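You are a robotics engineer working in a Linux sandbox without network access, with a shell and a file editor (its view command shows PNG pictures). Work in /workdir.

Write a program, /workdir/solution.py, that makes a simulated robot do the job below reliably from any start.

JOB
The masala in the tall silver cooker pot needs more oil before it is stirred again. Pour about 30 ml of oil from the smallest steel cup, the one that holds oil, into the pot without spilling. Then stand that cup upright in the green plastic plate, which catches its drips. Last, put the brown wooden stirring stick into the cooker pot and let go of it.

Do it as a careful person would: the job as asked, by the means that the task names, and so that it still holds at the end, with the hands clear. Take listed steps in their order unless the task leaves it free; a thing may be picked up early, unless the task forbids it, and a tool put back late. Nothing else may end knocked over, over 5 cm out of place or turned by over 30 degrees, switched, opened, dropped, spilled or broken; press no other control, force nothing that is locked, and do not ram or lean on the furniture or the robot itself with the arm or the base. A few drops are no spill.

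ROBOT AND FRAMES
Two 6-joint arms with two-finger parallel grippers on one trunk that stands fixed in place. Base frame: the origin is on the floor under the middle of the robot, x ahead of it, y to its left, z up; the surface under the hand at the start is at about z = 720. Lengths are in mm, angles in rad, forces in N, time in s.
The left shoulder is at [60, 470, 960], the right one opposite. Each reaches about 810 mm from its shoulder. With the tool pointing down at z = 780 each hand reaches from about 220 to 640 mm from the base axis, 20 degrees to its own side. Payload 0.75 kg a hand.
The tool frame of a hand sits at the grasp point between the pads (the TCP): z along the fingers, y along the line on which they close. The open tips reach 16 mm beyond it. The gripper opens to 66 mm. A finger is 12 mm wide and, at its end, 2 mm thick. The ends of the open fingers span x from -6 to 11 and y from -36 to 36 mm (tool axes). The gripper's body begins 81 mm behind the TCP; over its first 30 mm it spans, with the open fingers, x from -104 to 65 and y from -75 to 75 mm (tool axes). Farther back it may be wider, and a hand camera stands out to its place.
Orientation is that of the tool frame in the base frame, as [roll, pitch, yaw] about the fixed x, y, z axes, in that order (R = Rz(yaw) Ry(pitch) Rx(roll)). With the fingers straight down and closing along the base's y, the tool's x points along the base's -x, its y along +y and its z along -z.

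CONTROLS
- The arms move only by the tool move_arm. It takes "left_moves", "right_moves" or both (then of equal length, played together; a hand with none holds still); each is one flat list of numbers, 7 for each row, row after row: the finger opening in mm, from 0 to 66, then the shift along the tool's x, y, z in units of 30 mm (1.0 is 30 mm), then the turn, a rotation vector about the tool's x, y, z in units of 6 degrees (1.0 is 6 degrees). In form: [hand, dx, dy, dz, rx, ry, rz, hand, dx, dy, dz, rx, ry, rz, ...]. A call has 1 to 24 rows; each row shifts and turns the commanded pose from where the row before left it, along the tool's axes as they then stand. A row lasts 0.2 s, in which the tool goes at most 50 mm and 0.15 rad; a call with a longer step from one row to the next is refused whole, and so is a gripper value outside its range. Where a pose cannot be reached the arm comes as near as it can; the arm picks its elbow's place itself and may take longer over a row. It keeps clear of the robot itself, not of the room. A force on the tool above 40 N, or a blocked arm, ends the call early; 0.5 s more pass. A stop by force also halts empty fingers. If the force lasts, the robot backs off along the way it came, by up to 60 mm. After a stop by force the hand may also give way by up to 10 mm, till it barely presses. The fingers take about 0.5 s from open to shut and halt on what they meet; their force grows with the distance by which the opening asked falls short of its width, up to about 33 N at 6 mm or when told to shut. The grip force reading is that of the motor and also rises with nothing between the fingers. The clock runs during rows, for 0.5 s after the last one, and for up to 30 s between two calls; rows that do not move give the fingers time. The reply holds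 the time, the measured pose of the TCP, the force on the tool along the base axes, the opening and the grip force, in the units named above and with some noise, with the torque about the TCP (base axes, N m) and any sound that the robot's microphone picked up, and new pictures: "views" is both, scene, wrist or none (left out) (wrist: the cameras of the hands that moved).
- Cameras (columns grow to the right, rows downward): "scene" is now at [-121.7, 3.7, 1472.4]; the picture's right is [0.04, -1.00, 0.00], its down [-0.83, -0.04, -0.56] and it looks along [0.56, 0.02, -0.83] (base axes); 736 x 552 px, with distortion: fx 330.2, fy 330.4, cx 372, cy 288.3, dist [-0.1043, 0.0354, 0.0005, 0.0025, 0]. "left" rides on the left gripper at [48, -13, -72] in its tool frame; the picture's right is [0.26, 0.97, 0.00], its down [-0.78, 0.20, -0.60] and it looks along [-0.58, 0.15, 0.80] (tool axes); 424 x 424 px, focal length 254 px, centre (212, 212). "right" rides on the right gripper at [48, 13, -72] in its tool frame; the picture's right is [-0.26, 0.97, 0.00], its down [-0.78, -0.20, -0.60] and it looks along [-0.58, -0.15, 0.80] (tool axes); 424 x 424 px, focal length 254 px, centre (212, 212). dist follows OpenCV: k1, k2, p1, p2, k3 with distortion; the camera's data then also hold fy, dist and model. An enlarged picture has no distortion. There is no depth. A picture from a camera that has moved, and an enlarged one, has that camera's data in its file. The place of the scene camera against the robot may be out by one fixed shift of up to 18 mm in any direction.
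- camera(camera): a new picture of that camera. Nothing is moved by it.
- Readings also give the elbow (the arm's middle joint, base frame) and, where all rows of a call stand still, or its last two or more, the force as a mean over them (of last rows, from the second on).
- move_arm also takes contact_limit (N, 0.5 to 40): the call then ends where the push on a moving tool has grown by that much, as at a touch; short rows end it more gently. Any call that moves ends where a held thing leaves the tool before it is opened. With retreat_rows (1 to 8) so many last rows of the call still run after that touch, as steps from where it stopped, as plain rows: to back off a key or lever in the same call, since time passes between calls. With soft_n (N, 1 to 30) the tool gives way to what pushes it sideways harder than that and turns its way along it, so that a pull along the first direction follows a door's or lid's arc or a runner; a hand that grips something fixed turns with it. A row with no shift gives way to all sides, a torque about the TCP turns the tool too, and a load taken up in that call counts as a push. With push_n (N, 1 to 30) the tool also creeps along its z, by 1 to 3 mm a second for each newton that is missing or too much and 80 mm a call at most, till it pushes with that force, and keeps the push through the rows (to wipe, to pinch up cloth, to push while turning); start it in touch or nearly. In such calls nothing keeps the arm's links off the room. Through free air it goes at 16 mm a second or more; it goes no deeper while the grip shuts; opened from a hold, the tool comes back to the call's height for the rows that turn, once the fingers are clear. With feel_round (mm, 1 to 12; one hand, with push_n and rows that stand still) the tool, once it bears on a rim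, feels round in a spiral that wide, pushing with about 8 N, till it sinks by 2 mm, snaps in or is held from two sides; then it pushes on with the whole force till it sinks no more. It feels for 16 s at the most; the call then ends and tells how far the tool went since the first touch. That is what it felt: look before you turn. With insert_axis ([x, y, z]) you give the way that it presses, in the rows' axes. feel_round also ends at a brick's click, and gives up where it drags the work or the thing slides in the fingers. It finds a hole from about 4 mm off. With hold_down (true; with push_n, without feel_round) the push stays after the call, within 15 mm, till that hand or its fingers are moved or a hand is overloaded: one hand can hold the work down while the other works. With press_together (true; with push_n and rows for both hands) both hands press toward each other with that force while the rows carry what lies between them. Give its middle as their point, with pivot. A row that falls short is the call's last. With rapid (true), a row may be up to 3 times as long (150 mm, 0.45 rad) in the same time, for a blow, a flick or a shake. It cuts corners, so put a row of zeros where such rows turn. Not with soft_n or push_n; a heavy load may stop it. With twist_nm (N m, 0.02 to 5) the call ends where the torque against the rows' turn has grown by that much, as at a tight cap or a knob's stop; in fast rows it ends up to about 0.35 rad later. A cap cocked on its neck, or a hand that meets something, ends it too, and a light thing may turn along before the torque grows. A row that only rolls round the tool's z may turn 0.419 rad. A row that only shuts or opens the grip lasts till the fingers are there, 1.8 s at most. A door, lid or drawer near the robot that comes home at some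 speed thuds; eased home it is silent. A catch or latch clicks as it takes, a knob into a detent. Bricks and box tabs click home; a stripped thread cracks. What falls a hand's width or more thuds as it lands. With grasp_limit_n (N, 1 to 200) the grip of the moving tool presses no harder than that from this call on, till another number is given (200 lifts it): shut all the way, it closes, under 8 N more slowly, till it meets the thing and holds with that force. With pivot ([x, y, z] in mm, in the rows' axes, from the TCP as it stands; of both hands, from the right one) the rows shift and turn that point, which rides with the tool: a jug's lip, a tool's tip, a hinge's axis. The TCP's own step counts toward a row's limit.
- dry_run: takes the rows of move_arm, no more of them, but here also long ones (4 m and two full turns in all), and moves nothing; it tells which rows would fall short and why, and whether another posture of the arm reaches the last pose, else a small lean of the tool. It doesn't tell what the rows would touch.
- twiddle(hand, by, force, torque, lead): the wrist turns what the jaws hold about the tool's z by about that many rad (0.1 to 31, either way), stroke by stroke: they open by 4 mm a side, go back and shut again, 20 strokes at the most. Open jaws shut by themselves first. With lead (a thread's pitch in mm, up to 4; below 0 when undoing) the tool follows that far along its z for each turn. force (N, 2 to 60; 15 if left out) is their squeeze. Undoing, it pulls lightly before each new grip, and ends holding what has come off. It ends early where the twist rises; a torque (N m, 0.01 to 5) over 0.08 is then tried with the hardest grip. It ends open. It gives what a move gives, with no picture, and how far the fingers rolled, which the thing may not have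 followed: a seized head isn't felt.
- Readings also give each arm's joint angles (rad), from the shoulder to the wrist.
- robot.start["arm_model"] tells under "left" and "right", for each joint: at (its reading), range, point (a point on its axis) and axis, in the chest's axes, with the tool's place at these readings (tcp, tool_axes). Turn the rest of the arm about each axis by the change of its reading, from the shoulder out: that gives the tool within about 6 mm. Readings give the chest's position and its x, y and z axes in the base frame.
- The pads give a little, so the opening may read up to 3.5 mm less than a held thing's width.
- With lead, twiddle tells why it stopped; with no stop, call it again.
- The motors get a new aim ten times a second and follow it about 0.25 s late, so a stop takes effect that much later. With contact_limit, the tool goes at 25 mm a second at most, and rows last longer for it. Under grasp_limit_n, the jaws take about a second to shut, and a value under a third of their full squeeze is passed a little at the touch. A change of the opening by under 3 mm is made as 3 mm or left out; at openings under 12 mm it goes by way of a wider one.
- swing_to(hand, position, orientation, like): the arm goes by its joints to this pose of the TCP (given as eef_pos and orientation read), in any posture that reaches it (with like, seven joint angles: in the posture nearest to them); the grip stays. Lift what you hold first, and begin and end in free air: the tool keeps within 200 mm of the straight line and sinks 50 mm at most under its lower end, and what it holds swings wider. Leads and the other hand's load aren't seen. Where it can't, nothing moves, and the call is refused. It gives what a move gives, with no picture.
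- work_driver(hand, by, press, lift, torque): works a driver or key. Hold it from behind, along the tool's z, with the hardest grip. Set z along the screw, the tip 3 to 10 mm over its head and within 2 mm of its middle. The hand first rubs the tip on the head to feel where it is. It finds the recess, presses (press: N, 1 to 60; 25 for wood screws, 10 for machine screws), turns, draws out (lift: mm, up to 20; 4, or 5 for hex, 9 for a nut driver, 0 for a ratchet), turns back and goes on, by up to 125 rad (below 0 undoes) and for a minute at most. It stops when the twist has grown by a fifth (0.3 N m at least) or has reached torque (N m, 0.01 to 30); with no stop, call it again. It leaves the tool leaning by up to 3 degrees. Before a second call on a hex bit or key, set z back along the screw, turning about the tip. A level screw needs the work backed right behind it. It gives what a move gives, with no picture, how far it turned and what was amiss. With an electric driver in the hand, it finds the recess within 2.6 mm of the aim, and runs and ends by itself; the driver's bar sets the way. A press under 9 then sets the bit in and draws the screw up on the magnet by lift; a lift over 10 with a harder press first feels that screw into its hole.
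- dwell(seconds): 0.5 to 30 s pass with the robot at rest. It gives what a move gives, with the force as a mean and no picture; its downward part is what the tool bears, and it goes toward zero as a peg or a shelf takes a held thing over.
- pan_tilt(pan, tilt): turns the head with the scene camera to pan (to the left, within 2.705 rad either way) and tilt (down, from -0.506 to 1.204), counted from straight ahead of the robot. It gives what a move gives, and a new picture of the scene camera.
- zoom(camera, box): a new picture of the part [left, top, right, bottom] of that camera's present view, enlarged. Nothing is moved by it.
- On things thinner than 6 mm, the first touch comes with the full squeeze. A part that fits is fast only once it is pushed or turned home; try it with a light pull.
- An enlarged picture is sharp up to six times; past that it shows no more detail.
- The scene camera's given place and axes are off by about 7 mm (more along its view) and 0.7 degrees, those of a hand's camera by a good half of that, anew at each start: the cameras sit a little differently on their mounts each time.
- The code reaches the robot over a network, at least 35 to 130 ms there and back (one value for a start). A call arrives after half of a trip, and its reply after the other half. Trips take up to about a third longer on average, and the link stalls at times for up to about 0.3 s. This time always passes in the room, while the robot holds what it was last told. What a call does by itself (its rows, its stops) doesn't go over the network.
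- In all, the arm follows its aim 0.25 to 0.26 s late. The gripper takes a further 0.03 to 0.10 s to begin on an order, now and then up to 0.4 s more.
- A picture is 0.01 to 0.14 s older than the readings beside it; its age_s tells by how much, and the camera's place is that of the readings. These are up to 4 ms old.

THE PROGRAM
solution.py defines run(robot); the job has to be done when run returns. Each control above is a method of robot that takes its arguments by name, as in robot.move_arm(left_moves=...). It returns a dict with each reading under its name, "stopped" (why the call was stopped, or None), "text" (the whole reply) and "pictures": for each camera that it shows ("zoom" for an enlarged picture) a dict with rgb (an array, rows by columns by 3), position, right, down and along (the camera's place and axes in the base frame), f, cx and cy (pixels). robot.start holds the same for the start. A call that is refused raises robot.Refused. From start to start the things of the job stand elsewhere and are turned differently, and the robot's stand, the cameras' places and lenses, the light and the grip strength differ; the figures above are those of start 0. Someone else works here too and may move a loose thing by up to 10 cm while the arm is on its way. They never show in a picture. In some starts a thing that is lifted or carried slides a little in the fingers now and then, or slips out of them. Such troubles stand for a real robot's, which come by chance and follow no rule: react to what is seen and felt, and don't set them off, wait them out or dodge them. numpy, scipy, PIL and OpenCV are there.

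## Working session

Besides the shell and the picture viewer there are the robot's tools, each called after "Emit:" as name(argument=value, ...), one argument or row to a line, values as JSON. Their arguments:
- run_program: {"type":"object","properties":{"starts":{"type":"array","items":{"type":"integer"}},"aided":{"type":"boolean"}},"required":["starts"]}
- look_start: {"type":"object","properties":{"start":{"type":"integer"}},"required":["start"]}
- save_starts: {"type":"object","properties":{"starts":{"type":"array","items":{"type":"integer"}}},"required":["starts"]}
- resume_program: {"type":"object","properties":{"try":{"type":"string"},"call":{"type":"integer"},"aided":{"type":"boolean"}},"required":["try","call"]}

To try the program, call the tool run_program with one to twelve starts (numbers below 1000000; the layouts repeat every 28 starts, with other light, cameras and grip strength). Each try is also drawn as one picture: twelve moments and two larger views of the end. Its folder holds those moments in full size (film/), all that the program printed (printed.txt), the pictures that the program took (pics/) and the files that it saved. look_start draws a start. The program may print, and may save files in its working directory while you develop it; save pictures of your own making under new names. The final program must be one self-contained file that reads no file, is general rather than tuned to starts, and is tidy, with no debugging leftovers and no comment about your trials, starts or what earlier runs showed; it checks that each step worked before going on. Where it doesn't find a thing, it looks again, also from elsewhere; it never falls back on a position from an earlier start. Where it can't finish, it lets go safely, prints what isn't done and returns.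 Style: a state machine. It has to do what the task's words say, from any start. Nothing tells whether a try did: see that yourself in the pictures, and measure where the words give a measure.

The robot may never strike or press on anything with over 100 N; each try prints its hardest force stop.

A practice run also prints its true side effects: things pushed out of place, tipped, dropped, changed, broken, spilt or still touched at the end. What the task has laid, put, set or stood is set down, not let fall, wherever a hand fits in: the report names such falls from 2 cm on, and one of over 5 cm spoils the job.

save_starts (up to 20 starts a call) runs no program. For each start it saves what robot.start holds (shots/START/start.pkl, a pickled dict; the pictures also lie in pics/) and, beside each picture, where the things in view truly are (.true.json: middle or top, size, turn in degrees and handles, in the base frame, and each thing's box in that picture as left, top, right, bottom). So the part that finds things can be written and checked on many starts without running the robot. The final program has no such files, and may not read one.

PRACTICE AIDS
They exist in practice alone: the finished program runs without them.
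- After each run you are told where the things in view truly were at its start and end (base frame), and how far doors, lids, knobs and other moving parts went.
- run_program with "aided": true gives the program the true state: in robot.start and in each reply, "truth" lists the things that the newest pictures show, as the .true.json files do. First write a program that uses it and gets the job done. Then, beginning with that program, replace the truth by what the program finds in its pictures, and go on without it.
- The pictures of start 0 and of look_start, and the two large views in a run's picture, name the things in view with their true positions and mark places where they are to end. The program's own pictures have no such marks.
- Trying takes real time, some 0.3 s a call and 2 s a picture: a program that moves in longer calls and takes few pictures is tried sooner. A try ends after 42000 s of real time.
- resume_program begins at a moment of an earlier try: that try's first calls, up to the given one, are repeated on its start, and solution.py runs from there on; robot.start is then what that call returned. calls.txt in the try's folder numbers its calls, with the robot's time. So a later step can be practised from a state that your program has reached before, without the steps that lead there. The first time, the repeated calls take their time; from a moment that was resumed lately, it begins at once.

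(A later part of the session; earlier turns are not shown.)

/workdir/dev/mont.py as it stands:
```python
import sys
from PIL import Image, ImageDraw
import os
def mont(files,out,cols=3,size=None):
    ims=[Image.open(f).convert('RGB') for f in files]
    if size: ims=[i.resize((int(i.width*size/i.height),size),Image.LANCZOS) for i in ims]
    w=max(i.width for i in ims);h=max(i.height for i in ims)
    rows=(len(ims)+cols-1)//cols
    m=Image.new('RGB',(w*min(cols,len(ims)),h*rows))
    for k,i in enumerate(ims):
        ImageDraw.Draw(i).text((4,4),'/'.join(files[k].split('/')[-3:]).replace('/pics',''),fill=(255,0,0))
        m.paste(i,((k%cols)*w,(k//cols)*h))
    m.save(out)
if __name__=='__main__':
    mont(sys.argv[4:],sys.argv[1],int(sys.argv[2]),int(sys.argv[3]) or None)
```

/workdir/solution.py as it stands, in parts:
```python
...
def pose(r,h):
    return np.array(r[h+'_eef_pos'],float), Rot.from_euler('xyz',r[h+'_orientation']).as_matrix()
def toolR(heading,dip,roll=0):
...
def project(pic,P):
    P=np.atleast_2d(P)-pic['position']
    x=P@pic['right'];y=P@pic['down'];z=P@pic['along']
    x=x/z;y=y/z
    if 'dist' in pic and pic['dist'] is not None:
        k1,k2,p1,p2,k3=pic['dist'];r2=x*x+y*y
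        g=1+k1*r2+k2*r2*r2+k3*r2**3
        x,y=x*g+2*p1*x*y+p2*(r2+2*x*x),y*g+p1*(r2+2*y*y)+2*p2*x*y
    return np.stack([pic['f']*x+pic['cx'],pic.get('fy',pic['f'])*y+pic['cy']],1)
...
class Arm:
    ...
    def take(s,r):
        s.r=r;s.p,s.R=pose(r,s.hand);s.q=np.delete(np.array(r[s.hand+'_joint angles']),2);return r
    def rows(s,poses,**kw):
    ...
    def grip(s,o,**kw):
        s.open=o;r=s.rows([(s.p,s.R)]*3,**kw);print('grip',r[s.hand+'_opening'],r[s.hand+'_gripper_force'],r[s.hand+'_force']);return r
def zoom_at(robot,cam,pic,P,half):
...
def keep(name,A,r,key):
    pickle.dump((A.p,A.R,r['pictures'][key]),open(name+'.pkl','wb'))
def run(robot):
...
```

View /workdir/dev/a.png

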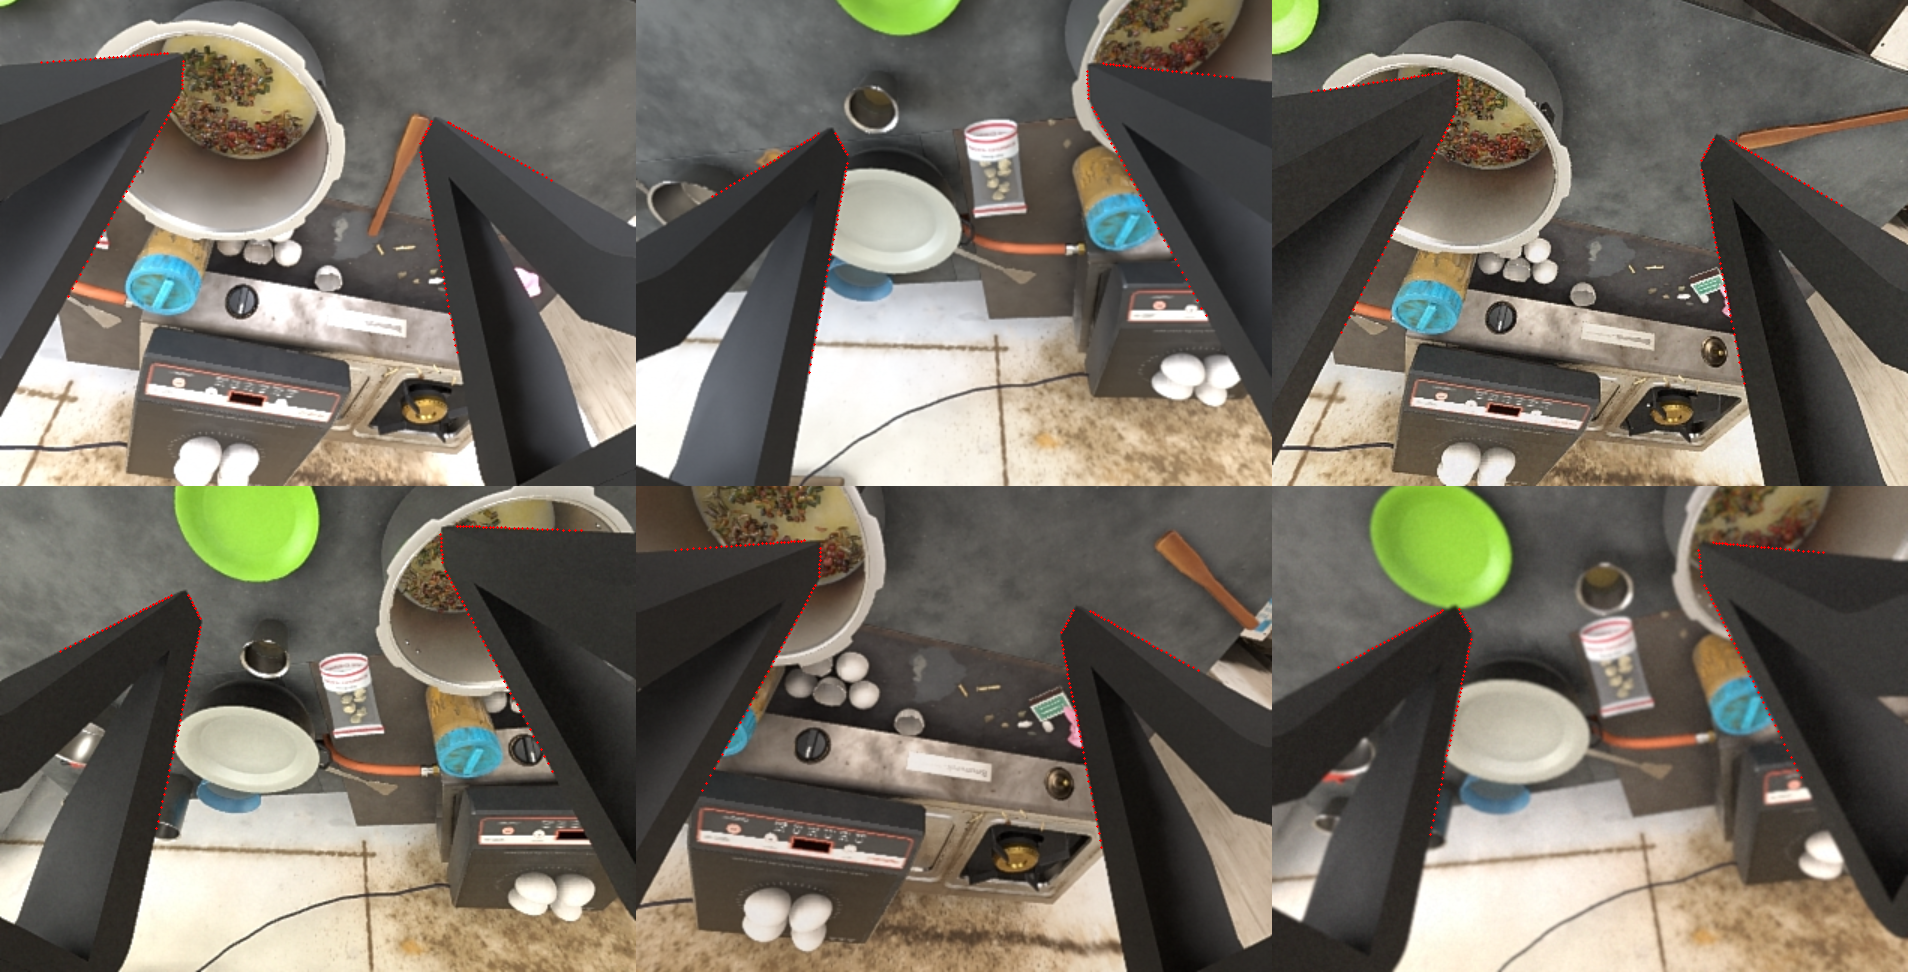

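```bash
cd /workdir; cat > dev/p1_base.py <<'E'
import cv2
import numpy as np
from scipy.ndimage import gaussian_filter, map_coordinates
from scipy.optimize import brentq, least_squares
from scipy.spatial.transform import Rotation

rad, deg, norm = np.radians, np.degrees, np.linalg.norm
UP = np.array([0.0, 0.0, 1.0])
TABLE = 720.0


# ------------------------------------------------------------------ geometry

def turn(vector):
    return Rotation.from_rotvec(vector).as_matrix()


def turn_vector(matrix):
    return Rotation.from_matrix(matrix).as_rotvec()


def about_x(angle):
    c, s = np.cos(angle), np.sin(angle)
    return np.array([[1, 0, 0], [0, c, -s], [0, s, c]])


def about_y(angle):
    c, s = np.cos(angle), np.sin(angle)
    return np.array([[c, 0, s], [0, 1, 0], [-s, 0, c]])


def about_z(angle):
    c, s = np.cos(angle), np.sin(angle)
    return np.array([[c, -s, 0], [s, c, 0], [0, 0, 1]])


def unit(vector):
    return vector / norm(vector, axis=-1, keepdims=True)


def level(azimuth):
    """The horizontal unit vector of an azimuth."""
    return np.array([np.cos(azimuth), np.sin(azimuth), 0.0])


def azimuth_of(vector):
    return np.arctan2(vector[1], vector[0])


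def angle_between(a, b):
    return np.arctan2(norm(np.cross(a, b)), a @ b)


def shortest_turn(a, b):
    """The smallest rotation that takes direction a to direction b."""
    axis = np.cross(a, b)
    return turn(axis / (norm(axis) + 1e-12) * angle_between(a, b))


def aim(heading, dip, roll=0.0):
    """Tool axes with the fingers toward heading and dip below the horizon; roll pi puts the camera on top."""
    return about_z(heading) @ about_y(np.pi / 2 + dip) @ about_z(roll)


class Pose:
    """A rigid frame: origin p and axes R (columns)."""

    def __init__(self, p, R=np.eye(3)):
        self.p, self.R = np.array(p, float), np.array(R, float)

    def __matmul__(self, other):
        return Pose(self.p + self.R @ other.p, self.R @ other.R)

    def inverse(self):
        return Pose(-self.R.T @ self.p, self.R.T)

    def to_outer(self, points):
        return np.asarray(points) @ self.R.T + self.p

    def to_inner(self, points):
        return (np.asarray(points) - self.p) @ self.R

    def shifted(self, vector):
        return Pose(self.p + vector, self.R)

    def toward(self, other, share):
        swing = turn_vector(self.R.T @ other.R)
        return Pose(self.p + share * (other.p - self.p), self.R @ turn(share * swing))

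    def gap(self, other):
        return norm(other.p - self.p), norm(turn_vector(self.R.T @ other.R))

    @property
    def axis(self):
        return self.R[:, 2]


# ------------------------------------------------------------------ pictures

def camera_pose(picture):
    axes = np.stack([picture["right"], picture["down"], picture["along"]], 1)
    return Pose(picture["position"], Rotation.from_matrix(axes).as_matrix())


class View:
    """A picture together with the pose of its camera."""

    def __init__(self, picture, pose=None):
        self.picture = picture
        self.pose = pose or camera_pose(picture)
        self.rgb = np.asarray(picture["rgb"], np.float32)
        self.size = np.array(self.rgb.shape[1::-1])
        self.focal = np.array([picture["f"], picture.get("fy", picture["f"])])
        self.centre = np.array([picture["cx"], picture["cy"]]) - 0.5
        self.dist = picture.get("dist")
        self.channels = {}

    def project(self, points):
        local = self.pose.to_inner(points)
        flat = np.clip(local[..., :2] / np.maximum(local[..., 2:], 1e-3), -3, 3)
        if self.dist is not None:
            k1, k2, p1, p2, k3 = self.dist
            x, y = flat[..., 0], flat[..., 1]
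            r2 = x * x + y * y
            gain = 1 + r2 * (k1 + r2 * (k2 + r2 * k3))
            flat = np.stack([x * gain + 2 * p1 * x * y + p2 * (r2 + 2 * x * x),
                             y * gain + 2 * p2 * x * y + p1 * (r2 + 2 * y * y)], -1)
        return flat * self.focal + self.centre

    def rays(self, pixels):
        flat = (np.asarray(pixels, float) - self.centre) / self.focal
        if self.dist is not None:
            flat = cv2.undistortPoints(flat.reshape(-1, 1, 2), np.eye(3), np.array(self.dist)).reshape(flat.shape)
        return np.concatenate([flat, np.ones_like(flat[..., :1])], -1) @ self.pose.R.T

    def on_plane(self, pixels, point, normal=UP):
        rays = self.rays(pixels)
        return self.pose.p + rays * (((point - self.pose.p) @ normal) / (rays @ normal))[..., None]

    def shows(self, pixels, border=3):
        return np.all((pixels >= border) & (pixels <= self.size - 1 - border), -1)

    def channel(self, name):
        """One smoothed measure of the picture, scaled so that a clear edge is a step of some tenths."""
        if name not in self.channels:
            red, green, blue = np.moveaxis(gaussian_filter(self.rgb, (0.9, 0.9, 0)), -1, 0)
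            grey = (red + green + blue) / 3
            self.channels[name] = {
                "light": lambda: np.log(grey + 25),
                "dark": lambda: -np.log(grey + 25),
                "yellow": lambda: ((red + green) / 2 - blue) / 100,
                "green": lambda: (green - (red + blue) / 2) / 100,
                "red": lambda: (red - (green + blue) / 2) / 60,
            }[name]()
        return self.channels[name]

    def edges(self, name, pixels, normals, reach, least=0.015):
        """Along each normal, the steepest fall of a channel within reach: its pixel, and whether there is one."""
        steps = np.arange(-reach - 0.5, reach + 0.6, 0.5)
        line = pixels[:, None] + normals[:, None] * steps[:, None]
        values = map_coordinates(self.channel(name), [line[..., 1], line[..., 0]], order=1, mode="nearest")
        fall = values[:, :-2] - values[:, 2:]
        best = np.argmax(fall, 1)
        inner = np.clip(best, 1, fall.shape[1] - 2)
        before, peak, after = (fall[np.arange(len(fall)), inner + k] for k in (-1, 0, 1))
        offset = steps[inner + 1] + 0.25 * np.clip((after - before) / (2 * peak - before - after + 1e-9), -1, 1)
        found = pixels + normals * offset[:, None]
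        return found, (best == inner) & (peak > least) & self.shows(found)

    def top_view(self, image, middle, span, cell):
        """The image laid onto the level plane through middle, with the plane's point for each cell."""
        steps = np.arange(-span, span + cell / 2, cell)
        points = middle + np.stack([*np.meshgrid(steps, steps), np.zeros((len(steps),) * 2)], -1)
        pixels = self.project(points).astype(np.float32)
        flat = cv2.remap(image.astype(np.float32), pixels, None, cv2.INTER_LINEAR, borderMode=cv2.BORDER_REPLICATE)
        return flat, points, self.shows(pixels, 1)


# ------------------------------------------------------------------ round things

def circle(radius, height, count=90):
    angles = np.linspace(0, 2 * np.pi, count, endpoint=False)
    return np.stack([radius * np.cos(angles), radius * np.sin(angles), height + 0 * angles], 1)


def outward(pixels):
    """Outward normals of a closed convex curve in a picture."""
    along = unit(np.roll(pixels, -1, 0) - np.roll(pixels, 1, 0) + 1e-9)
    normals = np.stack([along[:, 1], -along[:, 0]], 1)
    return normals * np.sign(np.sum(normals * (pixels - pixels.mean(0))))


class Round:
    """A thing turned about an upright axis, known by the circular edges it shows.

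    rings holds (radius, height, channel, inside): the channel falls outward across that edge,
    and an edge that lies inside is seen only through the mouth (radius, height).
    """

    def __init__(self, name, radius, height, rings, mouth=None):
        self.name, self.radius, self.height, self.rings, self.mouth = name, radius, height, rings, mouth

    def seen_through_mouth(self, eye, points):
        radius, height = self.mouth
        share = (height - eye[2]) / (points[:, 2:] - eye[2])
        return norm((eye + share * (points - eye))[:, :2], axis=1) < radius - 0.5

    def search(self, view, near, span, scales=(1.0,), count=3):
        """The likeliest upright places within span of near, as (score, pose)."""
        rings = [ring for ring in self.rings if not ring[3]]
        cell = self.radius / 24
        middle = np.array([near[0], near[1], near[2] + self.height])
        slopes = {}
        for name in {ring[2] for ring in rings}:
            flat, points, shown = view.top_view(view.channel(name), middle, span + 1.3 * self.radius, cell)
            slope = np.array(np.gradient(gaussian_filter(flat, 0.7))[::-1])
            slopes[name] = (slope / (norm(slope, axis=0) + 0.02) * shown).astype(np.float32)
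        best, best_scale = np.full(points.shape[:2], -1.0), np.ones(points.shape[:2])
        half = int(26 * max(scales)) + 2
        grid = np.array(np.meshgrid(*[np.arange(-half, half + 1.0)] * 2))
        reach = norm(grid, axis=0) + 1e-6
        for scale in scales:
            score = 0
            for radius, _, name, _ in rings:
                band = np.exp(-0.5 * ((reach - radius * scale / cell) / 0.6) ** 2)
                for slope, kernel in zip(slopes[name], -grid / reach * band / band.sum() / len(rings)):
                    score = score + cv2.filter2D(slope, -1, kernel, borderType=cv2.BORDER_CONSTANT)
            best_scale[score > best] = scale
            best = np.maximum(best, score)
        best[norm(points - middle, axis=-1) > span] = -1
        found = []
        for _ in range(count):
            index = np.unravel_index(np.argmax(best), best.shape)
            top = view.pose.p + (points[index] - view.pose.p) / best_scale[index]
            found.append((best[index], Pose(top - self.height * UP)))
            best[norm(points - points[index], axis=-1) < 0.6 * self.radius] = -1
        return found

    def fit(self, view, pose, reaches=(8, 4, 2.5), lean=rad(6), slack=30.0):
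        """Fit the pose to the picture's edges; lean and slack say how far its axis and height are trusted.

        Gives the pose and, for each ring, the share of it that was found.
        """
        first, x = pose, np.zeros(5)

        def moved(x):
            R = turn(first.R @ [x[3], x[4], 0]) @ first.R
            return Pose(first.p + x[:3] + self.height * (first.axis - R[:, 2]), R)

        for reach in reaches:
            pose, parts = moved(x), []
            eye = pose.to_inner(view.pose.p)
            for radius, height, name, inside in self.rings:
                points = circle(radius, height)
                pixels = view.project(pose.to_outer(points))
                normals = outward(pixels)
                found, good = view.edges(name, pixels, normals, reach)
                if inside:
                    good &= self.seen_through_mouth(eye, points)
                parts.append((points, found, normals, good))
            points, found, normals, good = (np.concatenate(part) for part in zip(*parts))

            def misses(x):
                return np.sum((view.project(moved(x).to_outer(points)) - found) * normals, 1)

            x = least_squares(lambda x: np.r_[misses(x)[good], x[3:] / lean * 0.3, x[:3] @ first.axis / slack * 0.3],
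                              x, loss="cauchy", f_scale=reach / 6, x_scale=[1, 1, 3, 0.03, 0.03], max_nfev=25).x
        return moved(x), (good & (abs(misses(x)) < 1.0)).reshape(len(self.rings), -1).mean(1)


CUP = Round("oil cup", 33.0, 62.0, mouth=(29.05, 59.4),
            rings=[(33.0, 62.0, "light", False), (29.05, 59.4, "dark", False), (23.35, 2.0, "yellow", True)])


# ------------------------------------------------------------------ arms

JOINT_RANGE = np.array([[-3.054, 3.054], [-1.815, 1.222], [0.035, 3.107],
                        [-3.054, 3.054], [-1.833, 2.199], [-3.054, 3.054]])
UPPER_ARM, FOREARM, HAND_LENGTH, ELBOW_OFFSET = 305.9, 300.0, 200.0, 0.1974
FULL_OPEN = 66.0


def finger_outline():
    """Points on the outline of the open fingers (tool axes), the outline's direction there, and the finger's side."""
    points, along, sides = [], [], []
    for side in (-1, 1):
        back, front = np.array([7.8, 33 * side, 17.1]), np.array([-1.95, 33 * side, 17.1])
        outer = back + [0, 2.5 * side, 0]
        back_edge, front_edge = np.array([0.208, 0.414 * side, -1]), np.array([-0.349, 0.095 * side, -1])
        for a, b, count in ((outer + 2 * back_edge, outer + 30 * back_edge, 30),
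                            (0.9 * front + 0.1 * back, 0.15 * front + 0.85 * back, 8),
                            (front + 50 * front_edge, front + 2 * front_edge, 40)):
            points.append(np.linspace(a, b, count))
            along.append(np.tile(unit(b - a), (count, 1)))
            sides += [side] * count
    return np.vstack(points), np.vstack(along), np.array(sides)


def fit_mount(picture, mount):
    """Where a hand camera truly sits in the tool frame, from the outline of the open fingers, and the share found."""
    points, along, sides = finger_outline()
    view = View(picture, mount)
    pixels = view.project(points)
    tangents = unit(view.project(points + along) - pixels)
    normals = np.stack([tangents[:, 1], -tangents[:, 0]], 1) * sides[:, None]
    down, right = np.gradient(gaussian_filter(view.channel("light"), 1.7))
    across = np.arange(-12.0, 12.1)
    best_score, x = -np.inf, np.zeros(6)
    for depth in np.arange(-13.5, 14, 1.5):
        shifts = np.stack([*np.meshgrid(across, across), np.full((len(across),) * 2, depth)], -1).reshape(-1, 3) @ mount.R.T
        u, v = np.moveaxis(np.clip(np.rint(view.project(points - shifts[:, None])), 0, view.size - 1).astype(int), -1, 0)
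        score = np.clip(right[v, u] * normals[:, 0] + down[v, u] * normals[:, 1], -0.04, 0.04).mean(1)
        if score.max() > best_score:
            best_score, x[:3] = score.max(), shifts[score.argmax()]

    def outline(x):
        view.pose = Pose(mount.p + x[:3], turn(x[3:]) @ mount.R)
        return view.project(points)

    for reach in (5, 3):
        found, good = view.edges("dark", outline(x), normals, reach)
        x = least_squares(lambda x: np.r_[np.sum((outline(x) - found) * normals, 1)[good], x[:3] / 10, deg(x[3:])],
                          x, loss="cauchy", f_scale=0.5, x_scale=[1, 1, 1, 0.01, 0.01, 0.01]).x
    share = np.mean(good & (abs(np.sum((outline(x) - found) * normals, 1)) < 1))
    return view.pose, share


class Arm:
    """One arm. Its poses are the motors' readings turned by `lean`, the error of orientation last seen."""

    def __init__(self, robot, side):
        self.robot, self.side = robot, side
        self.sign = 1 if side == "right" else -1
        self.shoulder = np.array([60.0, -470.0 * self.sign, 960.0])
        self.lean = np.eye(3)
        self.asked = FULL_OPEN
        self.note(robot.start)
        picture = robot.start["pictures"][side]
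        self.given_mount = self.read.inverse() @ camera_pose(picture)
        self.mount, self.mount_share = fit_mount(picture, self.given_mount)

    def note(self, reply):
        self.reply = reply
        self.read = Pose(reply[self.side + "_eef_pos"],
                         Rotation.from_euler("xyz", reply[self.side + "_orientation"]).as_matrix())
        self.joints = np.delete(reply[self.side + "_joint angles"], 2)
        self.opening = reply[self.side + "_opening"]
        self.force = np.array(reply[self.side + "_force"])
        return reply["stopped"]

    @property
    def pose(self):
        return Pose(self.read.p, self.lean @ self.read.R)

    def as_read(self, pose):
        return Pose(pose.p, self.lean.T @ pose.R)

    def solve(self, pose):
        """The joint angles that reach a pose, one set for each way of bending the wrist."""
        wrist = pose.p - HAND_LENGTH * pose.axis - self.shoulder
        reach, heading = norm(wrist), azimuth_of(wrist)
        if not 20 < reach < UPPER_ARM + FOREARM - 0.5:
            return []
        slope = np.arctan2(norm(wrist[:2]), wrist[2])
        upper = slope - np.arccos((UPPER_ARM ** 2 + reach ** 2 - FOREARM ** 2) / (2 * UPPER_ARM * reach)) - ELBOW_OFFSET
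        fore = slope + np.arccos((FOREARM ** 2 + reach ** 2 - UPPER_ARM ** 2) / (2 * FOREARM * reach))
        M = (about_z(heading) @ about_y(fore)).T @ pose.R
        return [np.array([self.sign * heading, upper, fore - upper, self.sign * np.arctan2(s * M[1, 2], s * M[0, 2]),
                          s * np.arccos(np.clip(M[2, 2], -1, 1)), self.sign * np.arctan2(s * M[2, 1], -s * M[2, 0])])
                for s in (1, -1)]

    def look(self, box=None):
        """A new picture of the hand camera, enlarged if a box is given."""
        if box is None:
            picture = self.robot.camera(camera=self.side)["pictures"][self.side]
        else:
            picture = self.robot.zoom(camera=self.side, box=[int(v) for v in box])["pictures"]["zoom"]
        self.read = camera_pose(picture) @ self.given_mount.inverse()
        return View(picture, self.pose @ self.mount)

    def set_upright(self, thing):
        """Correct `lean` so that a thing known to stand upright does so; gives the thing's corrected pose."""
        in_hand = self.pose.inverse() @ thing
        vertical = self.lean.T @ thing.axis
        self.lean = shortest_turn(vertical, UP)
        return Pose((self.pose @ in_hand).p)

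    def follow(self, poses, **options):
        """Play one row for each pose; gives the reason of a stop, if any."""
        rows, last = [], self.read
        for pose in map(self.as_read, poses):
            step = last.inverse() @ pose
            rows.append([self.asked, *(step.p / 30), *(deg(turn_vector(step.R)) / 6)])
            last = pose
        for first in range(0, len(rows), 24):
            moves = [float(value) for row in rows[first:first + 24] for value in row]
            stopped = self.note(self.robot.move_arm(**{self.side + "_moves": moves}, **options))
            if stopped:
                return stopped
        return None

    def move(self, *poses, step=30.0, swing=0.09, **options):
        """Go through the poses on straight lines, easing in and out, by at most step and swing a row."""
        stations = [self.pose, *poses]
        gaps = [a.gap(b) for a, b in zip(stations, stations[1:])]
        marks = np.cumsum([0] + [max(shift / step, angle / swing, 1e-6) for shift, angle in gaps])
        count = int(np.ceil(marks[-1])) + (2 if marks[-1] > 0.5 else 0)
        pace = np.minimum(np.minimum(np.arange(1, count + 1), np.arange(count, 0, -1)), 2.2)
        rows = []
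        for mark in np.cumsum(pace) / pace.sum() * marks[-1]:
            k = min(np.searchsorted(marks, mark), len(gaps)) - 1
            rows.append(stations[k].toward(stations[k + 1], (mark - marks[k]) / (marks[k + 1] - marks[k])))
        return self.follow(rows, **options)

    def settle(self, pose, within=1.5, tries=8, **options):
        """Work against the joints' friction until the readings agree with the pose."""
        for _ in range(tries):
            shift, angle = self.pose.gap(pose)
            if shift < within and angle < within * 0.008:
                break
            stopped = self.move(pose, **options)
            if stopped:
                return stopped
        return None

    def swing(self, pose, joints):
        pose = self.as_read(pose)
        return self.note(self.robot.swing_to(
            hand=self.side, position=pose.p.tolist(), like=np.insert(joints, 2, 0).tolist(),
            orientation=Rotation.from_matrix(pose.R).as_euler("xyz").tolist()))

    def grip(self, opening, rows=4, **options):
        self.asked = opening
        return self.follow([self.pose] * rows, **options)
E
cat > dev/dbg.py <<'E'

import pickle
np.set_printoptions(precision=2,suppress=True,linewidth=170)
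def truth(r,name):
    for t in r['truth']:
        if name in t['name']: return t
def keep(name,view,**extra):
    pickle.dump(dict(picture=view.picture,p=view.pose.p,R=view.pose.R,**extra),open(name+'.pkl','wb'))
def scene_zoom(robot,P,half):
    v=View(robot.start['pictures']['scene']);u=v.project(np.array(P,float))
    return robot.zoom(camera='scene',box=[int(x) for x in (max(0,u[0]-half),max(0,u[1]-half*.75),min(736,u[0]+half),min(552,u[1]+half*.75))])
E
cat > dev/e1.py <<'E'

GRIP=Pose([-8,0,25],aim(0,rad(50),np.pi))
def run(robot):
    s=robot.start
    cup=Pose(np.array(truth(s,'oil cup')['centre'])-31*UP);pot=np.array(truth(s,'cooker')['centre'])
    L=Arm(robot,'left');A=Arm(robot,'right')
    print(A.mount.p,A.mount_share,L.mount.p,L.mount_share)
    L.move(Pose([310,470,1060],aim(0,np.pi/2)))
    hd=azimuth_of(cup.p-A.shoulder)+rad(28)
    def goal(back,up): return Pose(cup.p-back*level(hd)+up*UP,about_z(hd))@GRIP
    g=goal(0,200)
    A.swing(g,A.solve(g)[0])
    for back,up in ((0,170),(0,80),(35,45),(35,2),(18,0),(0,0)):
        A.settle(goal(back,up))
        v=A.look()
        if up>70:
            c=CUP.search(v,cup.p,120,scales=np.arange(.8,1.25,.04));print([(round(a,2),b.p) for a,b in c])
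            cup=c[0][1]
        c,sh=CUP.fit(v,cup,reaches=(14,8,4,2.5))
        cup=A.set_upright(c)
        print(back,up,'cup',cup.p,sh,'lean',deg(turn_vector(A.lean)),'rel',(A.pose.p-goal(0,0).p)@about_z(hd),'q',deg(A.joints),A.force)
    scene_zoom(robot,cup.p+40*UP,70)
    print(A.grip(0,rows=6),A.opening,A.reply['right_gripper_force'],A.force)
    for k in range(2):
        v=A.look();c,sh=CUP.fit(v,cup,reaches=(14,8,4,2.5));h=A.pose.inverse()@c
        print('in hand',h.p,h.axis,sh,'nominal',GRIP.inverse().p,GRIP.inverse().axis,truth(A.reply,'oil cup'))
        keep(f'h{k}',v,cp=c.p,cR=c.R)
        if k==0: A.move(A.pose.shifted(80*UP),step=15);cup=A.pose@h
    print(A.opening,A.force)
    scene_zoom(robot,cup.p+40*UP,70)
E
cat dev/p1_base.py dev/dbg.py dev/e1.py > solution.py
```

```text
(no output)
```

Emit:
run_program(
  starts=[0],
  aided=true,
)

```text
start 0: the program ran to its end; ended at 39 s after 42 calls; force stops 0; side effects: oil cup is still touched; picture: runs/006_start0/film.png
truly, at the start (base frame, mm): small oil cup middle [477.0, -335.0, 751.0], turned -169.0 degrees; pressure cooker pot middle [430.0, 0.0, 788.0], turned -90.0 degrees; green plastic plate middle [327.0, -276.0, 729.0], turned 90.0 degrees; wooden stirring stick middle [504.0, 217.0, 724.0], turned 2.0 degrees; blue jar lid middle [648.0, -39.0, 838.0], turned -90.0 degrees
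truly, at the end (base frame, mm): small oil cup middle [474.0, -338.0, 823.0], turned -169.0 degrees; pressure cooker pot middle [430.0, 0.0, 788.0], turned -90.0 degrees; green plastic plate middle [327.0, -276.0, 729.0], turned 90.0 degrees; wooden stirring stick middle [504.0, 217.0, 724.0], turned 2.0 degrees; aluminium cover plate middle [658.0, -365.0, 801.0], turned -90.0 degrees; black iron pot middle [658.0, -365.0, 764.0], turned -90.0 degrees; soya chunk middle [613.0, -210.0, 729.0], turned -148.0 degrees; soya chunk middle [639.0, -204.0, 728.0], turned 108.0 degrees; open soya chunk packet middle [635.0, -196.0, 734.0]; soya chunk middle [619.0, -182.0, 728.0], turned -171.0 degrees; soya chunk middle [639.0, -183.0, 727.0], turned 52.0 degrees; soya chunk middle [657.0, -202.0, 729.0], turned 11.0 degrees; soya chunk middle [671.0, -185.0, 728.0], turned -47.0 degrees; soya chunk middle [688.0, -195.0, 730.0], turned -77.0 degrees; gas hose middle [752.0, -247.0, 651.0]; blue jar lid middle [648.0, -39.0, 838.0], turned -90.0 degrees
truly, parts that move: power key slides from 0 (shut) to 2 (open) mm: -0 at the start, -0 to -0 on the way, -0 at the end
[ 49.37  11.39 -69.95] 0.8333333333333334 [ 48.29  -9.88 -73.29] 0.9358974358974359
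[(np.float64(0.73), array([ 474.98, -328.77,  720.  ])), (np.float64(0.17), array([ 431.69, -277.19,  690.5 ])), (np.float64(0.16), array([ 387.33, -293.66,  756.05]))]
0 170 cup [ 479.68 -345.1   718.38] [0.78 0.89 1.  ] lean [-6.98 -2.12  0.  ] rel [  4.5   12.8  169.62] q [  6.47   5.61 122.61  54.32  30.42  97.57] [-8.8 -0.9 -1.5]
[(np.float64(0.66), array([ 484.53, -348.5 ,  718.38])), (np.float64(0.21), array([ 359.71, -314.05,  686.6 ])), (np.float64(0.19), array([ 394.69, -267.71,  713.08]))]
0 80 cup [ 485.23 -349.03  720.6 ] [0.84 0.76 1.  ] lean [-6.09 -2.31  0.  ] rel [-1.33  9.6  76.67] q [  1.32  21.72 125.02  86.52  33.4   61.19] [2.7 0.4 4.9]
35 45 cup [ 490.55 -353.42  717.16] [0.71 0.71 0.67] lean [-6.89 -0.72  0.  ] rel [-36.26   9.22  47.36] q [ -3.5   25.32 128.8   92.59  34.49  47.9 ] [3.5 0.6 4.5]
35 2 cup [ 493.52 -352.86  718.55] [0.16 0.3  0.36] lean [-7.02 -0.57  0.  ] rel [-37.77   4.31   0.89] q [ -4.41  34.89 126.8  104.62  36.9   33.  ] [  9.4  -2.2 -13.2]
18 0 cup [ 490.44 -350.51  719.26] [0.36 0.5  0.46] lean [-6.62 -1.12  0.  ] rel [-16.73  -0.24  -0.89] q [ -1.89  36.21 123.7  105.2   36.1   35.18] [-8.3 -1.1  6.9]
0 0 cup [ 487.01 -350.14  720.12] [0.77 0.92 0.4 ] lean [-5.26 -2.77  0.  ] rel [ 0.67  1.57 -3.01] q [  0.69  36.73 121.58 104.62  34.09  38.67] [ 2.5  1.5 -4.9]
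None 51.1 33.5 [3.  0.9 0.9]
in hand [-9.46 -0.34 21.1 ] [ 0.67  0.   -0.74] [0.81 0.89 0.41] nominal [-9.94 -0.   24.29] [ 0.64  0.   -0.77] {'name': 'small oil cup', 'centre': [475.0, -335.0, 751.0], 'size': [66.0, 66.0, 62.0], 'yaw': -169.0, 'tilt': 0, 'foot_top_z': [720.0, 783.0]}
in hand [-9.54 -0.34 21.  ] [ 0.67  0.   -0.74] [0.66 0.89 0.43] nominal [-9.94 -0.   24.29] [ 0.64  0.   -0.77] {'name': 'small oil cup', 'centre': [475.0, -337.0, 823.0], 'size': [66.0, 66.0, 62.0], 'yaw': -169.0, 'tilt': 1, 'foot_top_z': [791.0, 855.0]}
51.1 [ 10.1  -0.6 -11. ]
```

```bash
cd /workdir; python3 dev/mont.py dev/a.png 4 424 $(ls runs/006_start0/pics/*.png | grep -v 000_ | tail -8); tail -8 runs/006_start0/calls.txt
```

```text
35 34.5 s move_arm
36 34.6 s camera
37 34.7 s zoom
38 36.8 s move_arm
39 36.9 s camera
40 39.2 s move_arm
41 39.3 s camera
42 39.4 s zoom
```

View /workdir/dev/a.png

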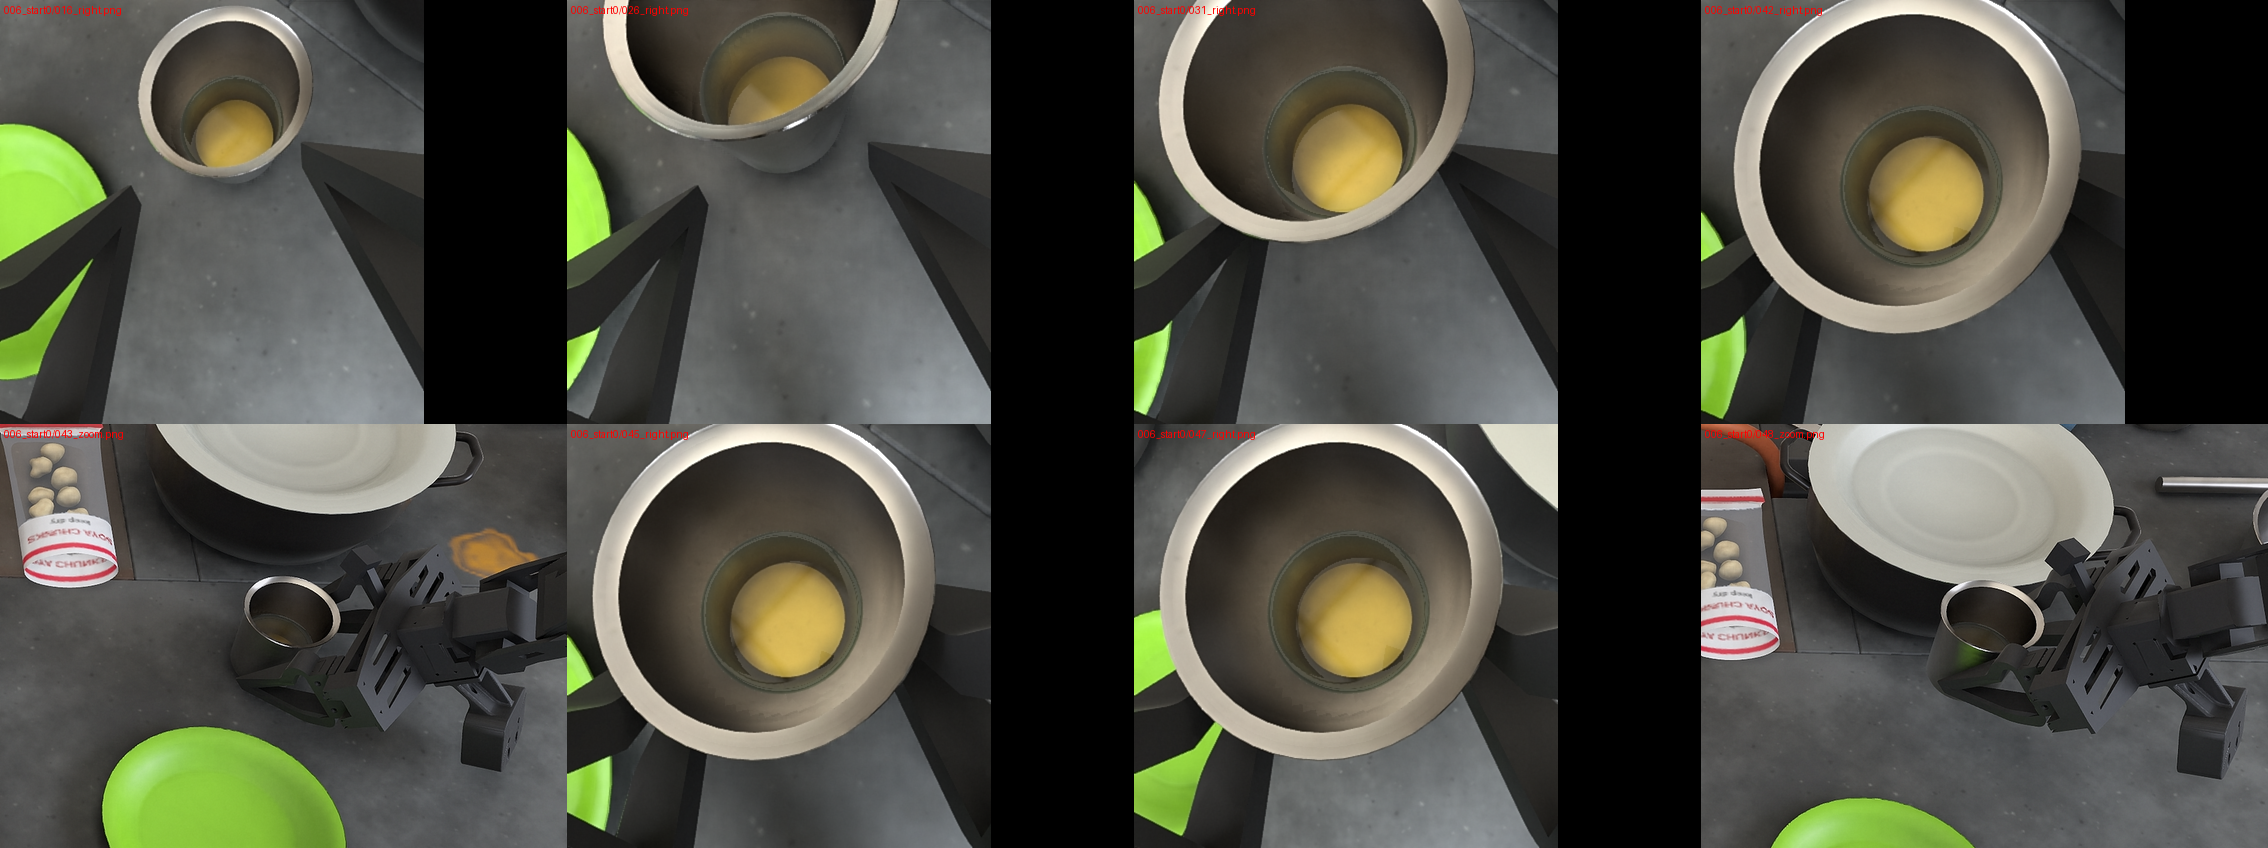

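```bash
cd /workdir; cat > dev/util.py <<'E'
import json,glob,os
def loadpic(f):
    d=json.load(open(f[:-4]+'.json'))
    d={k:(np.array(v,float) if isinstance(v,list) else v) for k,v in d.items()}
    d['rgb']=cv2.imread(f)[...,::-1].copy();return d
def draw(im,pix,col,k=1):
    for u in np.reshape(pix,(-1,2)):
        if np.all(abs(u)<5000): cv2.circle(im,(int((u[0]+.5)*k),int((u[1]+.5)*k)),1,col,-1)
def sheet(ims,out,cols=3):
    h=max(i.shape[0] for i in ims);w=max(i.shape[1] for i in ims);rows=(len(ims)+cols-1)//cols
    m=np.zeros((rows*h,min(cols,len(ims))*w,3),np.uint8)
    for k,i in enumerate(ims): m[k//cols*h:k//cols*h+i.shape[0],k%cols*w:k%cols*w+i.shape[1]]=i
    cv2.imwrite(out,m[...,::-1])
E
cat > dev/cupgeo2.py <<'E'
for f in ('p1_base','dbg','util'): exec(open(f'dev/{f}.py').read())
files=sorted(glob.glob('runs/005_start0/pics/*zoom.png'))[1:]+sorted(glob.glob('runs/006_start0/pics/0[1-9]*right.png'))
V=[];P=[]
for f in files:
    v=View(loadpic(f));
    if '045' in f or '047' in f or '042' in f or '031' in f or '026' in f: c=Pose([487,-350,720+(80 if '047' in f else 0)],turn(rad([6,2,0])))
    else: c=CUP.search(v,[485,-345,720],40,scales=np.arange(.9,1.1,.02))[0][1]
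    c,sh=CUP.fit(v,c,reaches=(30,14,8,4,2.5));print(f,sh)
    if sh.min()>.3: V.append(v);P.append(c)
g=np.array([29.05,59.4,27,23.6,23.35,2.])
def rings(g): return [(33,62,'light',0),(g[0],g[1],'dark',0),(g[2],g[3],'dark',1),(g[4],g[5],'yellow',1)]
X=np.zeros((len(V),5))
def mv(c,x):
    return Pose(c.p+x[:3],turn([x[3],x[4],0])@c.R)
for reach in (6,4,2.5,2):
    obs=[]
    for v,c,x in zip(V,P,X):
        c=mv(c,x);eye=c.to_inner(v.pose.p);o=[]
        for r,h,name,ins in rings(g):
            pts=circle(r,h);u=v.project(c.to_outer(pts));n=outward(u);q,ok=v.edges(name,u,n,reach)
            if ins: ok&=CUP.seen_through_mouth(eye,pts)
            o.append((q,n,ok))
        obs.append(o)
    def res(z,split=False):
        out=[]
        for k,(v,c) in enumerate(zip(V,P)):
            c=mv(c,z[6+5*k:11+5*k])
            for (r,h,_,_),(q,n,ok) in zip(rings(z[:6]),obs[k]): out.append(((v.project(c.to_outer(circle(r,h)))-q)*n).sum(1)[ok])
        return out if split else np.concatenate(out)
    s=least_squares(res,np.r_[g,X.ravel()],loss='cauchy',f_scale=.3,x_scale='jac');g=s.x[:6];X=s.x[6:].reshape(-1,5);print(g,s.cost)
print(np.array([[np.median(r),np.median(abs(r))] for r in res(s.x,True)]).reshape(len(V),-1))
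for c,x in zip(P,X): print(mv(c,x).axis*57.3)
E
python3 dev/cupgeo2.py
```

```text
runs/005_start0/pics/014_zoom.png [0.73 0.91 1.  ]
runs/005_start0/pics/018_zoom.png [0.59 0.51 0.71]
runs/005_start0/pics/023_zoom.png [0.56 0.61 0.83]
runs/006_start0/pics/013_right.png [0.82 0.77 1.  ]
runs/006_start0/pics/016_right.png [0.7  0.71 0.67]
runs/006_start0/pics/026_right.png [0.17 0.3  0.37]
runs/006_start0/pics/031_right.png [0.36 0.5  0.47]
runs/006_start0/pics/042_right.png [0.77 0.91 0.4 ]
runs/006_start0/pics/045_right.png [0.79 0.89 0.42]
runs/006_start0/pics/047_right.png [0.67 0.89 0.42]
[28.96 59.41 26.28 27.38 22.43  9.05] 130.77934856529365
[28.96 59.41 26.27 27.47 22.44  9.07] 93.38091028360937
[28.96 59.41 26.28 27.53 22.44  9.04] 83.6808496779728
[28.96 59.4  26.28 27.53 22.44  9.03] 79.11233044141986
[[ 0.08  0.27 -0.08  0.14  0.06  0.3   0.    0.09]
 [-0.13  0.28  0.05  0.12  0.09  0.34 -0.04  0.12]
 [ 0.06  0.3  -0.08  0.12  0.03  0.34  0.03  0.09]
 [-0.1   0.25  0.13  0.18 -0.19  0.22  0.13  0.14]
 [-0.52  0.58  0.16  0.17 -0.05  0.49 -0.    0.08]
 [-0.1   0.38  0.07  0.19  0.36  0.57 -0.12  0.16]
 [ 0.03  0.21 -0.03  0.11  0.06  0.33  0.02  0.11]
 [ 0.04  0.26 -0.01  0.1  -0.01  0.32 -0.03  0.13]
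 [-0.01  0.3  -0.01  0.15 -0.07  0.64 -0.    0.14]]
[ 2.44 -5.93 56.94]
[ 2.26 -5.63 56.98]
[ 2.12 -6.15 56.93]
[ 2.75 -5.34 56.98]
[ 2.4  -4.84 57.04]
[ 2.6  -4.68 57.05]
[ 2.76 -4.51 57.06]
[ 2.75 -4.44 57.06]
[ 3.61 -4.32 57.02]
```

```bash
cd /workdir; sed -i 's/(29.05, 59.4, "dark", False), (23.35, 2.0, "yellow", True)/(28.96, 59.4, "dark", False), (22.44, 9.03, "yellow", True)/; s/mouth=(29.05, 59.4)/mouth=(28.96, 59.4)/' dev/p1_base.py
cat > dev/e2.py <<'E'

GRIP=Pose([-8,0,26],aim(0,rad(50),np.pi))
def pick(robot):
    s=robot.start
    cup=Pose(np.array(truth(s,'oil cup')['centre'])-31*UP)
    L=Arm(robot,'left');A=Arm(robot,'right')
    L.move(Pose([310,470,1060],aim(0,np.pi/2)))
    hd=azimuth_of(cup.p-A.shoulder)+rad(28)
    def goal(back,up): return Pose(cup.p-back*level(hd)+up*UP,about_z(hd))@GRIP
    g=goal(0,200)
    A.swing(g,A.solve(g)[0])
    for back,up in ((0,150),(25,55),(28,10),(14,0),(0,0)):
        A.settle(goal(back,up))
        v=A.look()
        if up>70:
            cup=CUP.search(v,cup.p,120,scales=np.arange(.8,1.25,.04))[0][1]
        c,sh=CUP.fit(v,cup,reaches=(20,10,5,2.5))
        cup=A.set_upright(c)
        print(back,up,'cup',cup.p,sh,'lean',deg(turn_vector(A.lean)),'rel',(A.pose.p-goal(0,0).p)@about_z(hd),'q',deg(A.joints),A.force)
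    print(A.grip(0,rows=6),A.opening)
    v=A.look();c,sh=CUP.fit(v,Pose(cup.p,about_z(hd)),reaches=(14,8,4,2.5));h=A.pose.inverse()@c
    A.move(A.pose.shifted(175*UP),step=20)
    return L,A,h
def pour_pose(A,h,spot,th,off=rad(20),phi=rad(55)):
    R=turn(th*np.cross(UP,level(phi)));z=R@h.R.T[:,2]
    R=about_z(azimuth_of(spot-A.shoulder)+off-azimuth_of(z))@R
    return Pose(spot-R@np.array([0,0,38.]),R)@h.inverse()
def run(robot):
    pot=np.array(truth(robot.start,'cooker')['centre'])
    L,A,h=pick(robot)
    spot=np.array([pot[0],pot[1],855+58.]);spot-=15*level(azimuth_of(spot-A.shoulder))
    A.move(pour_pose(A,h,spot,0),step=20,swing=.05)
    now=0
    for th,w in ((0,2),(30,2),(50,2),(55,2),(60,0),(60,1),(60,3),(60,6),(0,3),(66,0),(66,1),(66,3),(66,6),(0,3),(72,6),(0,3),(78,6),(0,3),(98,6),(0,3)):
        if th!=now:
            A.move(*[pour_pose(A,h,spot,rad(t)) for t in np.linspace(now,th,12)[1:]],swing=.07);now=th
        if w: A.note(robot.dwell(seconds=w))
        v=A.look();c=A.pose@h
        t=truth(A.reply,'oil cup')
        print(th,A.reply['clock'],deg(angle_between(c.axis,UP)),deg(A.joints),c.to_outer([0,0,31]),t['centre'],t['tilt'],A.reply.get('sound'))
        keep(f'p{A.reply["clock"]:06.1f}',v,cp=c.p,cR=c.R,th=th,tilt=t['tilt'])
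        if th>=60 and w==0: scene_zoom(robot,spot-50*UP,70)
    print(A.reply['text'])
E
cat dev/p1_base.py dev/dbg.py dev/e2.py > solution.py
```

```text
(no output)
```

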